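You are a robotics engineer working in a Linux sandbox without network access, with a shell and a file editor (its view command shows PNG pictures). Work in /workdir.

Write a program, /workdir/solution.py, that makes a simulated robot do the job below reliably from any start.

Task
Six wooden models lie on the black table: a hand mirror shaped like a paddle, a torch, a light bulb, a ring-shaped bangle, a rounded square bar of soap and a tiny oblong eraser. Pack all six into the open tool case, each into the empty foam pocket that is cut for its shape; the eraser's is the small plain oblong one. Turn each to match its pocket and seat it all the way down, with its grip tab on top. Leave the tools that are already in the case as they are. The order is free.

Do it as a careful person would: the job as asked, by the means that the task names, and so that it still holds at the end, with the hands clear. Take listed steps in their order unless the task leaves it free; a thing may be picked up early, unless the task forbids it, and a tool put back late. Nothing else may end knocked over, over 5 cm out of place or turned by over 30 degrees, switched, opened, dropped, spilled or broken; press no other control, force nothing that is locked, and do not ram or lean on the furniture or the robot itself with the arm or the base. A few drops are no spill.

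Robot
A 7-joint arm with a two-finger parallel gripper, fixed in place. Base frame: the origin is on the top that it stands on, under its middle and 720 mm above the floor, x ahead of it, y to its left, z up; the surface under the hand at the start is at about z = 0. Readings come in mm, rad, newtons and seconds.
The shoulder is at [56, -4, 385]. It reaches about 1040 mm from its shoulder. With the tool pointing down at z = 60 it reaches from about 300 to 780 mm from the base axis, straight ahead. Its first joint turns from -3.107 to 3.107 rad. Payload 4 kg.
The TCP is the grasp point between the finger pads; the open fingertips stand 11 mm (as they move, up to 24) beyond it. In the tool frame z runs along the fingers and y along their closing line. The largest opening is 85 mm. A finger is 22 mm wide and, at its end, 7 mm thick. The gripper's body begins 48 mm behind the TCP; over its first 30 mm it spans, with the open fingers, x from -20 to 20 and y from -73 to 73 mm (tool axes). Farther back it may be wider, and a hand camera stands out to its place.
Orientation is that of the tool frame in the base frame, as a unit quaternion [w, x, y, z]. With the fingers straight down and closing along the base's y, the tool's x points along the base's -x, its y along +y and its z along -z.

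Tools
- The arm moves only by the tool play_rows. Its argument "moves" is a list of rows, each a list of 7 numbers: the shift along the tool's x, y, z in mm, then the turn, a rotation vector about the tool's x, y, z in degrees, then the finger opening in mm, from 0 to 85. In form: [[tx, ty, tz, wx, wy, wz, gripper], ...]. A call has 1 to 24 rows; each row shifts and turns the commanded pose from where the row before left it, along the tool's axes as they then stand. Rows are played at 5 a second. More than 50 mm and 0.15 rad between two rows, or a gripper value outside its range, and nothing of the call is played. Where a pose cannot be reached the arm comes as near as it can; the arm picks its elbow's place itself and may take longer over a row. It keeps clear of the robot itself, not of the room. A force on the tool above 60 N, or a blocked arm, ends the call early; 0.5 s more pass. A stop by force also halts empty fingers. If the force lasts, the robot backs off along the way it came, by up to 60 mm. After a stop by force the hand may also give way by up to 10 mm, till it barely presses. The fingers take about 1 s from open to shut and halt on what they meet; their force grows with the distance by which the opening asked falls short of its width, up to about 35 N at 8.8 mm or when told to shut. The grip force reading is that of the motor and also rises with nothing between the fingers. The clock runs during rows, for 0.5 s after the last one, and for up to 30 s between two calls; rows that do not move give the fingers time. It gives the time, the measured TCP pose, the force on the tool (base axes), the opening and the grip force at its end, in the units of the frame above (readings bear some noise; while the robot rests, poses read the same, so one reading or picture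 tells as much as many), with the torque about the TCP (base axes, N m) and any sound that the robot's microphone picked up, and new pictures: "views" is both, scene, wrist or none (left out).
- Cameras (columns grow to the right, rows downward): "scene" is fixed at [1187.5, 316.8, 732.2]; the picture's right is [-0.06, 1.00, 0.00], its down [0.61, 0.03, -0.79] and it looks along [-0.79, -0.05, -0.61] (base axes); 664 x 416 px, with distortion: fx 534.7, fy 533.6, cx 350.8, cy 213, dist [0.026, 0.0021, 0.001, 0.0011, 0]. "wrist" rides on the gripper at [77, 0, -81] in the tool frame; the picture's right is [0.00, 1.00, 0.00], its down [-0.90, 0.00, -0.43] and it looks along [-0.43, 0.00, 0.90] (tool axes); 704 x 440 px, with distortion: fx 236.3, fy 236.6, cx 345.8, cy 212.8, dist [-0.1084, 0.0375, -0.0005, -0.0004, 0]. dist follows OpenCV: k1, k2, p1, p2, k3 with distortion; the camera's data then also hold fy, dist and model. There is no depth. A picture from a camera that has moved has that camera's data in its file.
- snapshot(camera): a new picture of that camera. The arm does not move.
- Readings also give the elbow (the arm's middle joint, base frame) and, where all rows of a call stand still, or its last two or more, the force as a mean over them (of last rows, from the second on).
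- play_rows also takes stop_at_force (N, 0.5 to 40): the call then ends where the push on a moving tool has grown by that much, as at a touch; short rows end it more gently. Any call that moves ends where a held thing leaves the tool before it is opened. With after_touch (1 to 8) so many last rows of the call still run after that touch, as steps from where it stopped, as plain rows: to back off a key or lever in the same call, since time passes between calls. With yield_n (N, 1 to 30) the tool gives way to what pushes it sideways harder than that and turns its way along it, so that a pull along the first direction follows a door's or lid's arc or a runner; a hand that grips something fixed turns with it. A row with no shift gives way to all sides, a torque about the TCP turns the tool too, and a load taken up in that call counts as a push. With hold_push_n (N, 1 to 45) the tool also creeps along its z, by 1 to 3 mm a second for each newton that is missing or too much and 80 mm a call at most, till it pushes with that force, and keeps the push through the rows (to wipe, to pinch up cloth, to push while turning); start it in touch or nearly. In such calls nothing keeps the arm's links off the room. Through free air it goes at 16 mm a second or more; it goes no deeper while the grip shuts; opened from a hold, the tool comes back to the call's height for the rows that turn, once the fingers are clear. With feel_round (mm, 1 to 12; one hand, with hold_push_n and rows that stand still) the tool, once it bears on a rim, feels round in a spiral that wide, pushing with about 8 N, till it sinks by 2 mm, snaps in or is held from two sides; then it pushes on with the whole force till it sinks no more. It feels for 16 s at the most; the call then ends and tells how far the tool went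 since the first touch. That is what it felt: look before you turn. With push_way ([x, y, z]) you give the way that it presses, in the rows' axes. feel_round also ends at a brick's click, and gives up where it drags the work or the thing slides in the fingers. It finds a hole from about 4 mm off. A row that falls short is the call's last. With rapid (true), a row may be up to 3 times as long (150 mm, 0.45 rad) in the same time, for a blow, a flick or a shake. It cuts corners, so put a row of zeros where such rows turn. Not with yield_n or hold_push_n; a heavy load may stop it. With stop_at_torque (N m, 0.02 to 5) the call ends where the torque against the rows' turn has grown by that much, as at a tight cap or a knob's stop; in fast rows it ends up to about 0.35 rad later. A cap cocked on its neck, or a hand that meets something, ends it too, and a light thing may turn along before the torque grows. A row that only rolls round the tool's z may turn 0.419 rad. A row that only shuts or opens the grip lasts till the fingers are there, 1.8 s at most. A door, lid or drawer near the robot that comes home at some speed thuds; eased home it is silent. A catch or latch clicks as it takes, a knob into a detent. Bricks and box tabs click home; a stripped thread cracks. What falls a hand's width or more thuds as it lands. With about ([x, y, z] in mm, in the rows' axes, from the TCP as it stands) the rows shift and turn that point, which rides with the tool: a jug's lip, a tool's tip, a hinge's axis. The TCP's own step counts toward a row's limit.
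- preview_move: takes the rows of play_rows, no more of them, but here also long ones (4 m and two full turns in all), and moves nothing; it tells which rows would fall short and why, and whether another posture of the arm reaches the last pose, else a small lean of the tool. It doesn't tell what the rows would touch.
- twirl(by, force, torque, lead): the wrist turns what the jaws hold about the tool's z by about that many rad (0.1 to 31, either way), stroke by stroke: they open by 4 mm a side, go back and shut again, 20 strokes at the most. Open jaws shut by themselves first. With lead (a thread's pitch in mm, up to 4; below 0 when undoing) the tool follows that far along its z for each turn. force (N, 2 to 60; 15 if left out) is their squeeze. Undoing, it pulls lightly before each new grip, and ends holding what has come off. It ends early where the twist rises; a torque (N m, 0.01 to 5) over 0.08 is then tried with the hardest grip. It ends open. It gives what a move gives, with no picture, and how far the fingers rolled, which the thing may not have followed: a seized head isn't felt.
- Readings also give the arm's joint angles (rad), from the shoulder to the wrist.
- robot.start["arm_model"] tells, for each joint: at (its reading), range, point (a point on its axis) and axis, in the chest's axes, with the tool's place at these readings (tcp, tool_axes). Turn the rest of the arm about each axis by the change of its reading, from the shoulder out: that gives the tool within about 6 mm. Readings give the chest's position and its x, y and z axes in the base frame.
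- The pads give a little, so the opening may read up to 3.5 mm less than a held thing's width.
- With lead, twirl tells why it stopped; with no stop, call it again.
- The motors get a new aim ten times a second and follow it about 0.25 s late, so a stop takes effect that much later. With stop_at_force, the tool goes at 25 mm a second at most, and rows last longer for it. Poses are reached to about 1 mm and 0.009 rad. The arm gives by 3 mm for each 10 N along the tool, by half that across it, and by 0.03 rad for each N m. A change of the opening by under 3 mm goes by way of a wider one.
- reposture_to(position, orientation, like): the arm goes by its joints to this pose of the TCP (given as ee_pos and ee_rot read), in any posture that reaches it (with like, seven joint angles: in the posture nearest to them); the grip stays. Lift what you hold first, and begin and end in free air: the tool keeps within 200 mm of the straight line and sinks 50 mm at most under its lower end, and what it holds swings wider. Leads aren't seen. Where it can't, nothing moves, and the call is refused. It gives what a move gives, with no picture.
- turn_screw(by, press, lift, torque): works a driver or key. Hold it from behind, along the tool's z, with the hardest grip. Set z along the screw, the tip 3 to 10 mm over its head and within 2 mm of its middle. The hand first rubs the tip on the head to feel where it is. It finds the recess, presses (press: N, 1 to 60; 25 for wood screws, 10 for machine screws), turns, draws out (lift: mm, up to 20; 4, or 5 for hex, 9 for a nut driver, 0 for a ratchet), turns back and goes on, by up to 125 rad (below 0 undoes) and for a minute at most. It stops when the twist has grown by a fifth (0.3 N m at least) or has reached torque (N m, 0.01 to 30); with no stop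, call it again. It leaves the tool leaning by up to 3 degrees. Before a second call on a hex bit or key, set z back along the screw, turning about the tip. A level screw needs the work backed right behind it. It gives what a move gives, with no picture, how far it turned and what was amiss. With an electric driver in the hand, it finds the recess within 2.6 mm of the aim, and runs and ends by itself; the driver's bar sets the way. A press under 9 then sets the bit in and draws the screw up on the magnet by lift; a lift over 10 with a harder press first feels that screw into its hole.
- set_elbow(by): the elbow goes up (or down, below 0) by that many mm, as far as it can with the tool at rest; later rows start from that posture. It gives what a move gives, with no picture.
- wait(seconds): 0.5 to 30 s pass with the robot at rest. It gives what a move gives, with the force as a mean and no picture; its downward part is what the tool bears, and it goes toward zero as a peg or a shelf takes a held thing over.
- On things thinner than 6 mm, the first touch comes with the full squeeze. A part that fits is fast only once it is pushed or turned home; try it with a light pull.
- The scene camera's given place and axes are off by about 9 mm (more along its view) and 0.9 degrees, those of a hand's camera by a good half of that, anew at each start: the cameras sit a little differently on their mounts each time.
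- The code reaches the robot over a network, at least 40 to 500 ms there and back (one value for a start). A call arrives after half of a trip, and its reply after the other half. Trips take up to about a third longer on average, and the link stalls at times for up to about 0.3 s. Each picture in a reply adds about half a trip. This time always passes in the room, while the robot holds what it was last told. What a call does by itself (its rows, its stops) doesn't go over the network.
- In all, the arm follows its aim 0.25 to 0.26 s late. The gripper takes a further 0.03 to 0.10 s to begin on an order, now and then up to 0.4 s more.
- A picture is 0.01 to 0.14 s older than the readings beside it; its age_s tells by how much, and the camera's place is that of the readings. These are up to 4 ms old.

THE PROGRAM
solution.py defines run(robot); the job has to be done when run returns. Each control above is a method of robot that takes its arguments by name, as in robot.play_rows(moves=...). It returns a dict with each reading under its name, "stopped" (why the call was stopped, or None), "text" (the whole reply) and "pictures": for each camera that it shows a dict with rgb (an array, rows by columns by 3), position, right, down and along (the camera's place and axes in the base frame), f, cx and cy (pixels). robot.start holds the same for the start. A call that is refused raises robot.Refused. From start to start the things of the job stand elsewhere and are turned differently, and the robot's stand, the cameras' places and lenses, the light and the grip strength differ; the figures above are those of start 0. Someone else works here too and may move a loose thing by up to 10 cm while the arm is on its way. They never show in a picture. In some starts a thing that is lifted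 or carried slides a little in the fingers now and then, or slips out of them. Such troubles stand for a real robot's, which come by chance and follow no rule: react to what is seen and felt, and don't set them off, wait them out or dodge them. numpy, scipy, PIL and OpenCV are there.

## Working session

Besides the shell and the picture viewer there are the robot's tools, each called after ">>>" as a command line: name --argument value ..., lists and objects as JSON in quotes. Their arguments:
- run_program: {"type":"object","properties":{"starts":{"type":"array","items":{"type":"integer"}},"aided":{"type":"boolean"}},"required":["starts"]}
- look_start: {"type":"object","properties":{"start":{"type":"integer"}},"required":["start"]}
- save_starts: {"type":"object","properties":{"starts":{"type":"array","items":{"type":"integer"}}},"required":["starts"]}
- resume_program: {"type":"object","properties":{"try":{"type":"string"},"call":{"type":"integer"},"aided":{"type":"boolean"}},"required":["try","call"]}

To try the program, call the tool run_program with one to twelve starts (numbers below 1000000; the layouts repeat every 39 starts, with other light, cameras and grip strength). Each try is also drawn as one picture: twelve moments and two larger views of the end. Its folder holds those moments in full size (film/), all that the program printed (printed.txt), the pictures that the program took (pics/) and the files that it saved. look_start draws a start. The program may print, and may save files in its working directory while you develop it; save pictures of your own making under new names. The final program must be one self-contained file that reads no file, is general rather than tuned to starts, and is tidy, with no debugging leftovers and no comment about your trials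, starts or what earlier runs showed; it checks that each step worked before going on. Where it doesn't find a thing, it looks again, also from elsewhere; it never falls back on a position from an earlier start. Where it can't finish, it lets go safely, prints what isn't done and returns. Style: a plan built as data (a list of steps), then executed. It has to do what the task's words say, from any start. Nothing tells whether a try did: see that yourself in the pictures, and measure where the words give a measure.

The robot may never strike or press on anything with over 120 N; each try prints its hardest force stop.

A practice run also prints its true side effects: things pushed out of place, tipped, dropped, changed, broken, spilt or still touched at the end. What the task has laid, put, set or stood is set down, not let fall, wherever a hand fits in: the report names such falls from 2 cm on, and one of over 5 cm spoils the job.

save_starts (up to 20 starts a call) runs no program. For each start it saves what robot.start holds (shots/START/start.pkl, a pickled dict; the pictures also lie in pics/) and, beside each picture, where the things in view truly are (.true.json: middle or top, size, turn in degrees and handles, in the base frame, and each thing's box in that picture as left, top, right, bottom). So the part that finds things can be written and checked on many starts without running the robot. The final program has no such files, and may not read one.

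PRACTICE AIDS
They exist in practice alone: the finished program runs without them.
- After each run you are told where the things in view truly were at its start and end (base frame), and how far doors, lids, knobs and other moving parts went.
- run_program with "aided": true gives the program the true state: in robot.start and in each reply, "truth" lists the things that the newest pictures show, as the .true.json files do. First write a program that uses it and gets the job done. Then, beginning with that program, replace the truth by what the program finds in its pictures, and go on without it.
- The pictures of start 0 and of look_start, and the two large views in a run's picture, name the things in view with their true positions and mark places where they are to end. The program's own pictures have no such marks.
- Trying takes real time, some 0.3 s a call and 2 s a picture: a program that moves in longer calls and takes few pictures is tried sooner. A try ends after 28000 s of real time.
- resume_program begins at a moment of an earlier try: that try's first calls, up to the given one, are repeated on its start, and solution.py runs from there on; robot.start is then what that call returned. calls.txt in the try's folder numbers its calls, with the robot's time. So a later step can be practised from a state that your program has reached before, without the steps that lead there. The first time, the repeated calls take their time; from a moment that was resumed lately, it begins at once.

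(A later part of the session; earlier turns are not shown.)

View /workdir/start0/pics/000_scene.png

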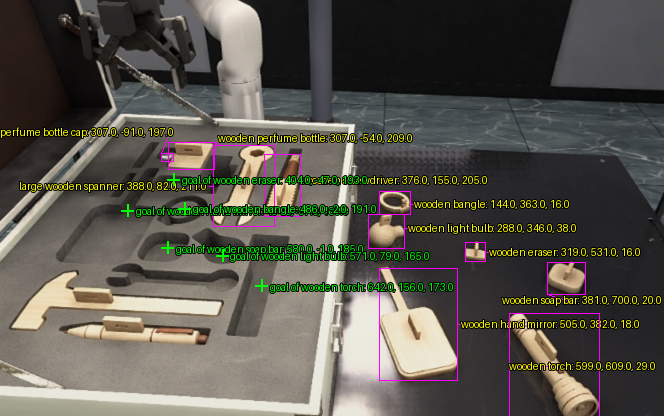

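View /workdir/dev/ortho.png

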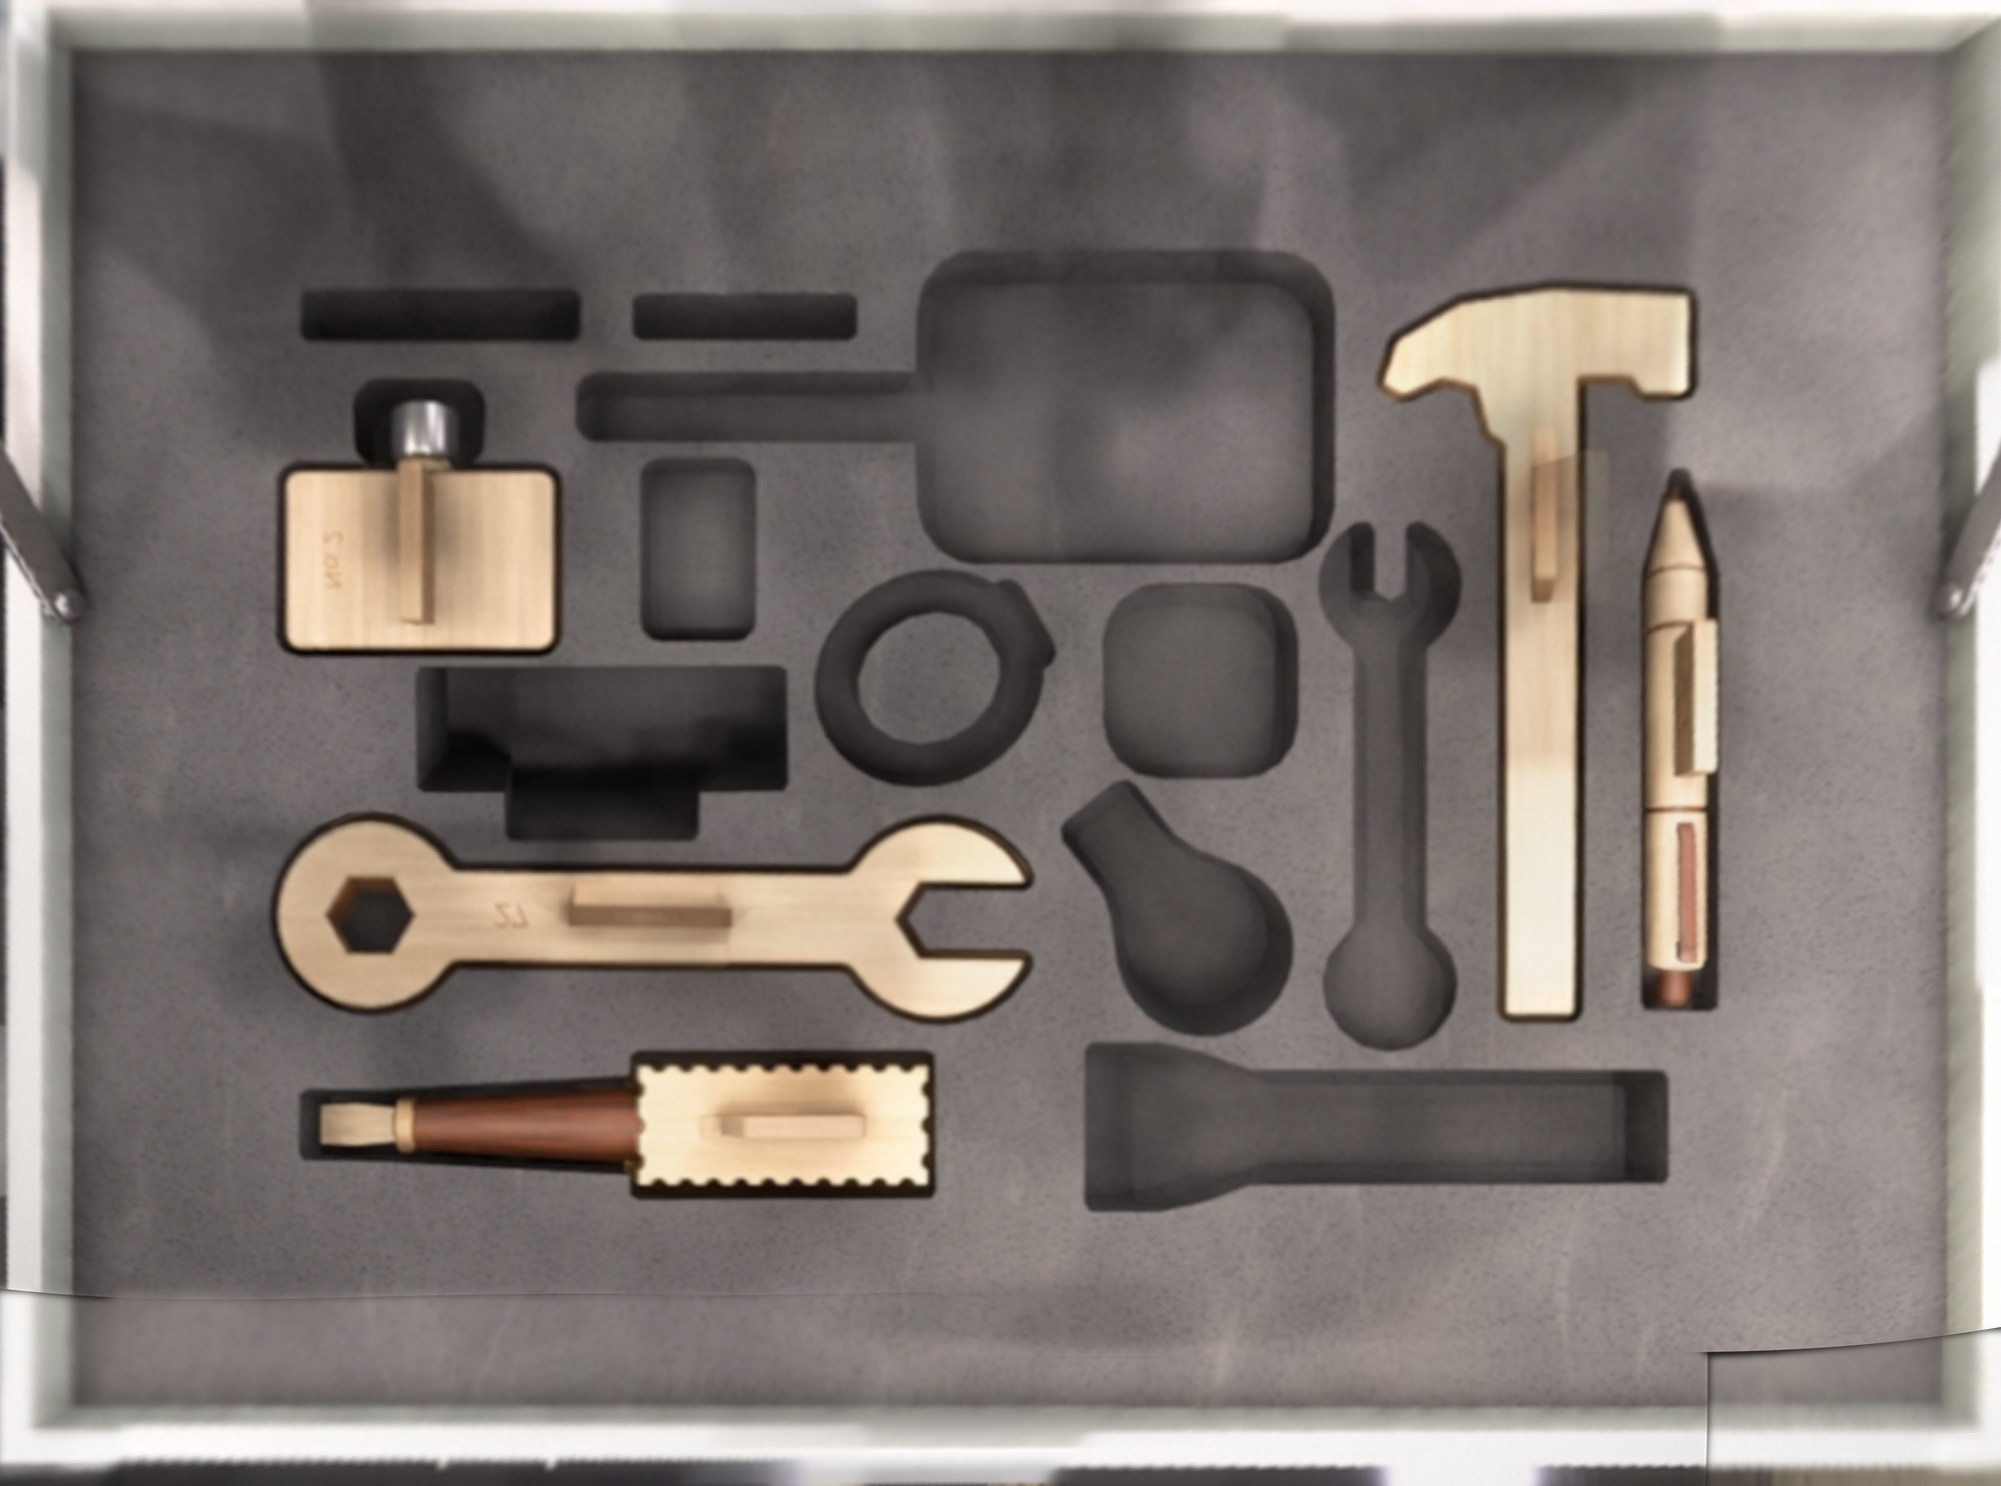

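```bash
cd /workdir/dev; python tab.py | cut -c1-260; ls ../runs/004_start3 ../runs/004_start3/film; cat ../shots/0/pics/000_scene.true.json | head -c 2500
```

```text
0 case [500.   0.] 0.0 robot in case [-500.    0.] | mir [  5 382] 633 0 ban [-356  363] 390 0 era [-181  531] 619 0 bar [-119  700] 796 0 bul [-212  346] 450 2 tor [ 99 609] 854 0 
1 case [500. 100.] 0.0 robot in case [-500. -100.] | mir [ 66 366] 733 0 ban [-468  286] 387 0 era [-198  628] 788 0 bar [-297  643] 770 0 bul [-281  415] 559 2 tor [-93 683] 882 0 
2 case [672.  36.] 45.0 robot in case [-500.  450.] | mir [-14 340] 497 0 ban [-407  164] 300 0 era [-199  704] 393 0 bar [-102  674] 456 0 bul [-304  620] 259 2 tor [ 31 562] 542 0 
3 case [ 500. -150.] 0.0 robot in case [-500.  150.] | mir [208 335] 731 0 ban [-487  606] 456 0 era [-323  597] 480 0 bar [-159  552] 527 0 bul [-295  486] 393 2 tor [ 74 524] 685 0 
4 case [300. 650.] -180.0 robot in case [300. 650.] | mir [139 328] 360 0 ban [-174  477] 504 0 era [-304  696] 605 0 bar [-50 750] 364 0 bul [-164  324] 567 2 tor [-89 618] 390 0 
5 case [ 813. -106.] 45.0 robot in case [-500.  650.] | mir [ 48 423] 593 0 ban [-431  205] 450 0 era [-156  387] 432 0 bar [-94 677] 406 0 bul [-303  419] 302 2 tor [ 44 670] 544 0 
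6 case [500. -50.] 0.0 robot in case [-500.   50.] | mir [-57 511] 639 0 ban [-378  510] 475 0 era [-335  409] 395 0 bar [ 38 626] 788 0 bul [-270  619] 613 2 tor [180 647] 904 0 
7 case [500.  50.] 0.0 robot in case [-500.  -50.] | mir [-35 340] 606 0 ban [-470  586] 636 0 era [-268  547] 640 0 bar [ -2 662] 868 0 bul [-282  340] 446 2 tor [-65 539] 732 0 
8 case [ 813. -105.] 45.1 robot in case [-499.  650.] | mir [226 443] 754 0 ban [-592  363] 301 0 era [-158  659] 341 0 bar [-293  367] 350 0 bul [-195  348] 429 2 tor [ 49 776] 562 0 
9 case [ 500. -450.] 0.0 robot in case [-500.  450.] | mir [-25 308] 495 0 ban [-384  158] 314 0 era [-316  735] 339 0 bar [-137  632] 406 0 bul [-215  367] 296 2 tor [119 593] 635 0 
10 case [ 150. -500.] -90.1 robot in case [-500. -150.] | mir [187 453] 914 0 ban [-580  352] 508 0 era [-150  641] 865 0 bar [-198  734] 934 0 bul [-212  392] 613 2 tor [ 29 675] 980 0 
11 case [300. 650.] 180.0 robot in case [300. 650.] | mir [ 79 335] 384 0 ban [-498  341] 855 0 era [-200  312] 603 0 bar [-221  516] 537 0 bul [-264  624] 564 2 tor [-84 749] 396 0 
12 case [500.  50.] 0.0 robot in case [-500.  -50.] | mir [126 290] 712 0 ban [-231  611] 713 0 era [-329  746] 814 0 bar [-112  711] 854 0 bul [-226  493] 608 2 tor [ 19 582] 817 0 
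13 case [500.   0.] 0.0 robot in case [-500.    0.] | mir [168 347] 752 0 ban [-482  467] 467 0 era [-227  470] 543 0 bar [-166  609] 694 0 bul [-208  396] 492 2 tor [177 662] 946 0 
14 case [ 500. -150.] -0.0 robot in case [-500.  150.] | mir [-11 356] 530 0 ban [-428  417] 276 0 era [-298  674] 561 0 bar [-242  482] 420 0 bul [-200  347] 358 2 tor [-65 660] 670 0 
15 case [743. -35.] 45.0 robot in case [-500.  550.] | mir [127 570] 627 0 ban [-465  192] 359 0 era [-310  702] 243 0 bar [-188  684] 339 0 bul [-212  442] 307 2 tor [ 18 768] 561 0 
16 case [500. 100.] 0.0 robot in case [-500. -100.] | mir [208 402] 867 0 ban [-402  275] 387 0 era [-311  562] 688 0 bar [-254  751] 885 0 bul [-110  423] 652 2 tor [123 643] 969 0 
17 case [500.   0.] 0.0 robot in case [-500.    0.] | mir [-32 336] 576 0 ban [-410  441] 450 0 era [-322  326] 371 0 bar [-235  657] 708 0 bul [-276  442] 495 2 tor [ 99 703] 923 0 
18 case [500. -50.] -0.0 robot in case [-500.   50.] | mir [ 34 281] 581 0 ban [-389  459] 423 0 era [-223  526] 550 0 bar [-221  640] 652 0 bul [-242  352] 397 2 tor [ 73 591] 788 0 
19 case [ 813. -105.] 45.1 robot in case [-499.  650.] | mir [  2 615] 502 0 ban [-531  356] 295 0 era [-195  666] 305 0 bar [-101  408] 466 0 bul [-202  379] 402 2 tor [218 610] 718 0 
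20 case [508.  -2.] 0.0 robot in case [-508.    2.] | mir [ 46 343] 650 0 ban [-511  532] 530 0 era [-270  699] 736 0 bar [-132  740] 828 0 bul [-192  440] 540 2 tor [ 16 732] 898 0 
21 case [500.  50.] 0.0 robot in case [-500.  -50.] | mir [155 380] 783 0 ban [-399  438] 498 0 era [-141  507] 662 0 bar [-202  610] 724 0 bul [-176  345] 510 2 tor [129 630] 926 0 
22 case [ 150. -500.] -90.1 robot in case [-500. -150.] | mir [193 462] 924 0 ban [-401  227] 389 0 era [-167  385] 630 0 bar [-321  657] 826 0 bul [-36 346] 679 2 tor [-138  551] 789 0 
23 case [500.  50.] 0.0 robot in case [-500.  -50.] | mir [ 13 363] 658 0 ban [-465  465] 516 0 era [-211  520] 639 0 bar [-76 666] 832 0 bul [-235  374] 500 2 tor [180 650] 975 0 
24 case [500. 100.] 0.0 robot in case [-500. -100.] | mir [-22 315] 633 0 ban [-370  432] 547 0 era [-286  621] 752 0 bar [-132  628] 815 0 bul [-222  440] 607 2 tor [232 489] 939 0 
25 case [500.   0.] 0.0 robot in case [-500.    0.] | mir [228 360] 812 0 ban [-176  411] 523 0 era [-305  687] 714 0 bar [-113  619] 730 0 bul [-328  594] 618 2 tor [ 54 727] 914 0 
26 case [ 150. -500.] -90.1 robot in case [-500. -150.] | mir [ 75 285] 721 0 ban [-571  475] 629 0 era [-321  732] 900 0 bar [-182  624] 837 0 bul [-222  392] 609 2 tor [ 18 582] 897 0 
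27 case [500. -50.] 0.0 robot in case [-500.   50.] | mir [108 354] 679 0 ban [-204  545] 576 0 era [-300  398] 401 0 bar [-271  687] 676 0 bul [-205  392] 451 2 tor [-10 616] 748 0 
wooden hand mirror 28 [ 80.13 379.39  18.    42.32] [ -57.   281.    18.  -170.   360.   -52.9] [228.  614.7  18.  179.  924.6  63.4] [260.0, 104.0, 36.0]
mirror pocket 28 [ -5.96 -96.83 189.32  -0.  ] [ -6.3 -97.  189.   -0.1 494.  -83.9] [ -5.4 -96.1 198.    0.1 895.1  67.7] [266.0, 110.0]
wooden bangle 28 [-416.44  398.34   16.     21.07] [-591.7  158.1   16.  -162.   276.5  -68.3] [-174.   611.    16.   183.1  855.7   90.3] [67.0, 79.0, 32.0]
bangle pocket 28 [-13.95  -2.1  191.32  60.  ] [-14.4  -2.9 191.   59.9 486.  -73.1] [-13.3  -1.7 200.   60.1 813.5  64.3] [74.0, 85.0]
wooden eraser 28 [-250.12  573.78   16.      0.18] [-335.   312.    16.  -157.   243.5  -31.9] [-141.   746.    16.   169.9  900.2   85.2] [40.0, 24.0, 31.0]
eraser pocket 28 [-95.95 -46.93 193.21 -90.  ] [-96.  -47.2 193.  -90.1 404.  -75.7] [-95.4 -46.3 199.  -89.9 805.1  60.4] [46.0, 30.0]
wooden soap bar 28 [-163.61  632.3    20.     25.21] [-320.6  366.9   20.  -151.   339.3  -22.4] [ 38.  750.9  20.  187.  934.5  74.7] [62.0, 62.0, 39.0]
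soap pocket 28 [ 80.03  -0.94 185.43 -90.  ] [ 79.6  -1.1 185.  -90.1 580.  -75.6] [ 80.4  -0.6 197.  -89.9 871.4  71.3] [68.0, 68.0]
wooden light bulb 28 [-224.68  424.88   38.     37.89] [-328.   324.    38.  -149.   259.6  -43.1] [-36.3 624.   38.  184.9 679.2  86. ] [88.0, 56.0, 77.0]
bulb pocket 23 [  71.03   79.04  165.48 -128.  ] [  70.9   78.9  165.  -128.1  571.7  -68.1] [  71.6   79.3  176.  -127.9  807.    68.1] [96.0, 62.0]
wooden torch 28 [ 51.38 637.15  29.     9.78] [-137.5  489.    29.  -137.1  390.3  -35.3] [232.  775.8  29.  186.  980.6  67.8] [200.0, 53.0, 58.0]
torch pocket 28 [141.95 155.82 173.46 180.  ] [141.5 155.2 173.  179.9 518.7 -64.6] [142.2 156.1 186.  180.1 809.8  72.3] [204.0, 59.0]
large wooden spanner 21 [-112.13   81.92  211.29    0.99] [-112.8   81.1  211.     0.9  389.3  -59.1] [-112.    82.1  217.     1.1  701.7   54. ] [261.0, 67.0, 37.0]
wooden perfume bottle 14 [-193.03  -53.92  209.21   85.44] [-193.4  -54.1  209.    -0.   307.   -72.6] [-192.9  -52.8  212.    92.1  589.6    8.5] [48.0, 94.0, 83.0]
perfume bottle cap 5 [-193.06  -90.8   197.6    72.21] [-193.4  -91.1  197.     1.   309.7  -79.1] [-192.9  -89.8  200.    90.1  390.3   -7.6] [24.0, 24.0, 19.0]
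wooden screwdriver 22 [-124.03  154.96  205.    179.99] [-124.6  154.6  205.   179.9  376.   -51. ] [-123.8  155.3  205.   180.1  651.8   49.4] [217.0, 41.0, 53.0]
near case latch 22 [-167.04  275.95  168.     16.36] [-167.6  275.5  168.   -45.1  356.   -38. ] [-166.8  276.3  168.   180.   598.3   48.5] None
near stay arm 7 [-312.44  -93.96  262.14   -6.44] [-314.4  -94.8  262.   -45.1  188.1  -73.4] [-311.9  -93.2  263.    90.1  767.3    1.8] None
far case latch 4 [193.24 275.73 168.    33.72] [193.  275.  168.  -45.1 389.  -14.1] [193.7 276.  168.  180.  788.1  74. ] None
tool case lid 1 [  13. -329.  477.    0.] [  13.  -329.   477.     0.   584.   -28.5] [  13.  -329.   477.     0.   584.   -28.5] None
near stay link 1 [-307.74 -216.22  357.     90.07] [-307.7 -216.2  357.    90.1  203.  -109. ] [-307.7 -216.2  357.    90.1  203.  -109. ] None
../runs/004_start3:
calls.txt
film
film.png
log.pkl
pics
printed.txt
solution.py

../runs/004_start3/film:
00_0s.png
01_21s.png
02_41s.png
03_63s.png
04_83s.png
05_110s.png
06_152s.png
07_185s.png
08_220s.png
09_268s.png
10_315s.png
11_374s.png
{"time_s": 0.0, "things": [{"name": "wooden hand mirror", "centre": [505.0, 382.0, 18.0], "size": [260.0, 104.0, 36.0], "yaw": 18.0, "tilt": 0, "foot_top_z": [0.0, 36.0], "box": [379, 268, 457, 380]}, {"name": "mirror pocket", "top": [494.0, -97.0, 189.0], "size": [266.0, 110.0], "yaw": 0.0}, {"name": "wooden bangle", "centre": [144.0, 363.0, 16.0], "size": [67.0, 79.0, 32.0], "yaw": 130.0, "tilt": 0, "foot_top_z": [0.0, 32.0], "box": [379, 191, 410, 214]}, {"name": "bangle pocket", "top": [486.0, -2.0, 191.0], "size": [74.0, 85.0], "yaw": 60.0}, {"name": "wooden eraser", "centre": [319.0, 531.0, 16.0], "size": [40.0, 24.0, 31.0], "yaw": 84.0, "tilt": 0, "foot_top_z": [0.0, 31.0], "box":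 [465, 242, 485, 261]}, {"name": "eraser pocket", "top": [404.0, -47.0, 193.0], "size": [46.0, 30.0], "yaw": -90.0}, {"name": "wooden soap bar", "centre": [381.0, 700.0, 20.0], "size": [62.0, 62.0, 39.0], "yaw": -30.0, "tilt": 0, "foot_top_z": [0.0, 39.0], "box": [547, 262, 585, 294]}, {"name": "soap pocket", "top": [580.0, -1.0, 185.0], "size": [68.0, 68.0], "yaw": -90.0}, {"name": "wooden light bulb", "centre": [288.0, 346.0, 38.0], "size": [88.0, 56.0, 77.0], "yaw": 133.0, "tilt": 2, "foot_top_z": [-1.0, 78.0], "box": [368, 214, 404, 248]}, {"name": "bulb pocket", "top": [571.0, 79.0, 165.0], "size": [96.0, 62.0], "yaw": -128.0}, {"name": "wooden torch", "centre": [599.0, 609.0, 29.0], "size": [200.0, 53.0, 58.0], "yaw": 18.0, "tilt": 0, "foot_top_z": [0.0, 58.0], "box": [509, 313, 599, 423]}, {"name": "torch pocket", "top": [642.0, 156.0, 173.0], "size": [204.0, 59.0], "yaw": 180.0}, {"name": "large wooden spanner", "centre": [388.0, 82.0, 211.0], "size": [261.0, 67.0, 37.0], "yaw": 1.0, "tilt": 0, "foot_top_z": [193.0, 230.0], "box": [213, 145, 274, 226]}, {"name": "wooden perfume bottle", "centre": [307.0, -54.0, 209.0], "size": [48.0, 94.0, 83.0], "yaw": 92.0, "tilt": 90, "foot_top_z": [185.0, 233.0], "box": [168, 142, 214, 169]}, {"name": "perfume bottle cap", "centre": [307.0, -91.0, 197.0], "size": [24.0, 24.0, 19.0], "yaw": 90.0, "tilt": 90, "foot_top_z": [185.0, 208.0], "box": [161, 153, 173, 161]}, {"name": "wooden screwdriver", "centre": [376.0, 155.0, 205.0], "size": [217.0, 41.0, 53.0], "yaw": 180.0, "tilt": 0, "foot_top_z": [179.0, 232.0], "box": [264, 154, 300, 216]}]}
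```

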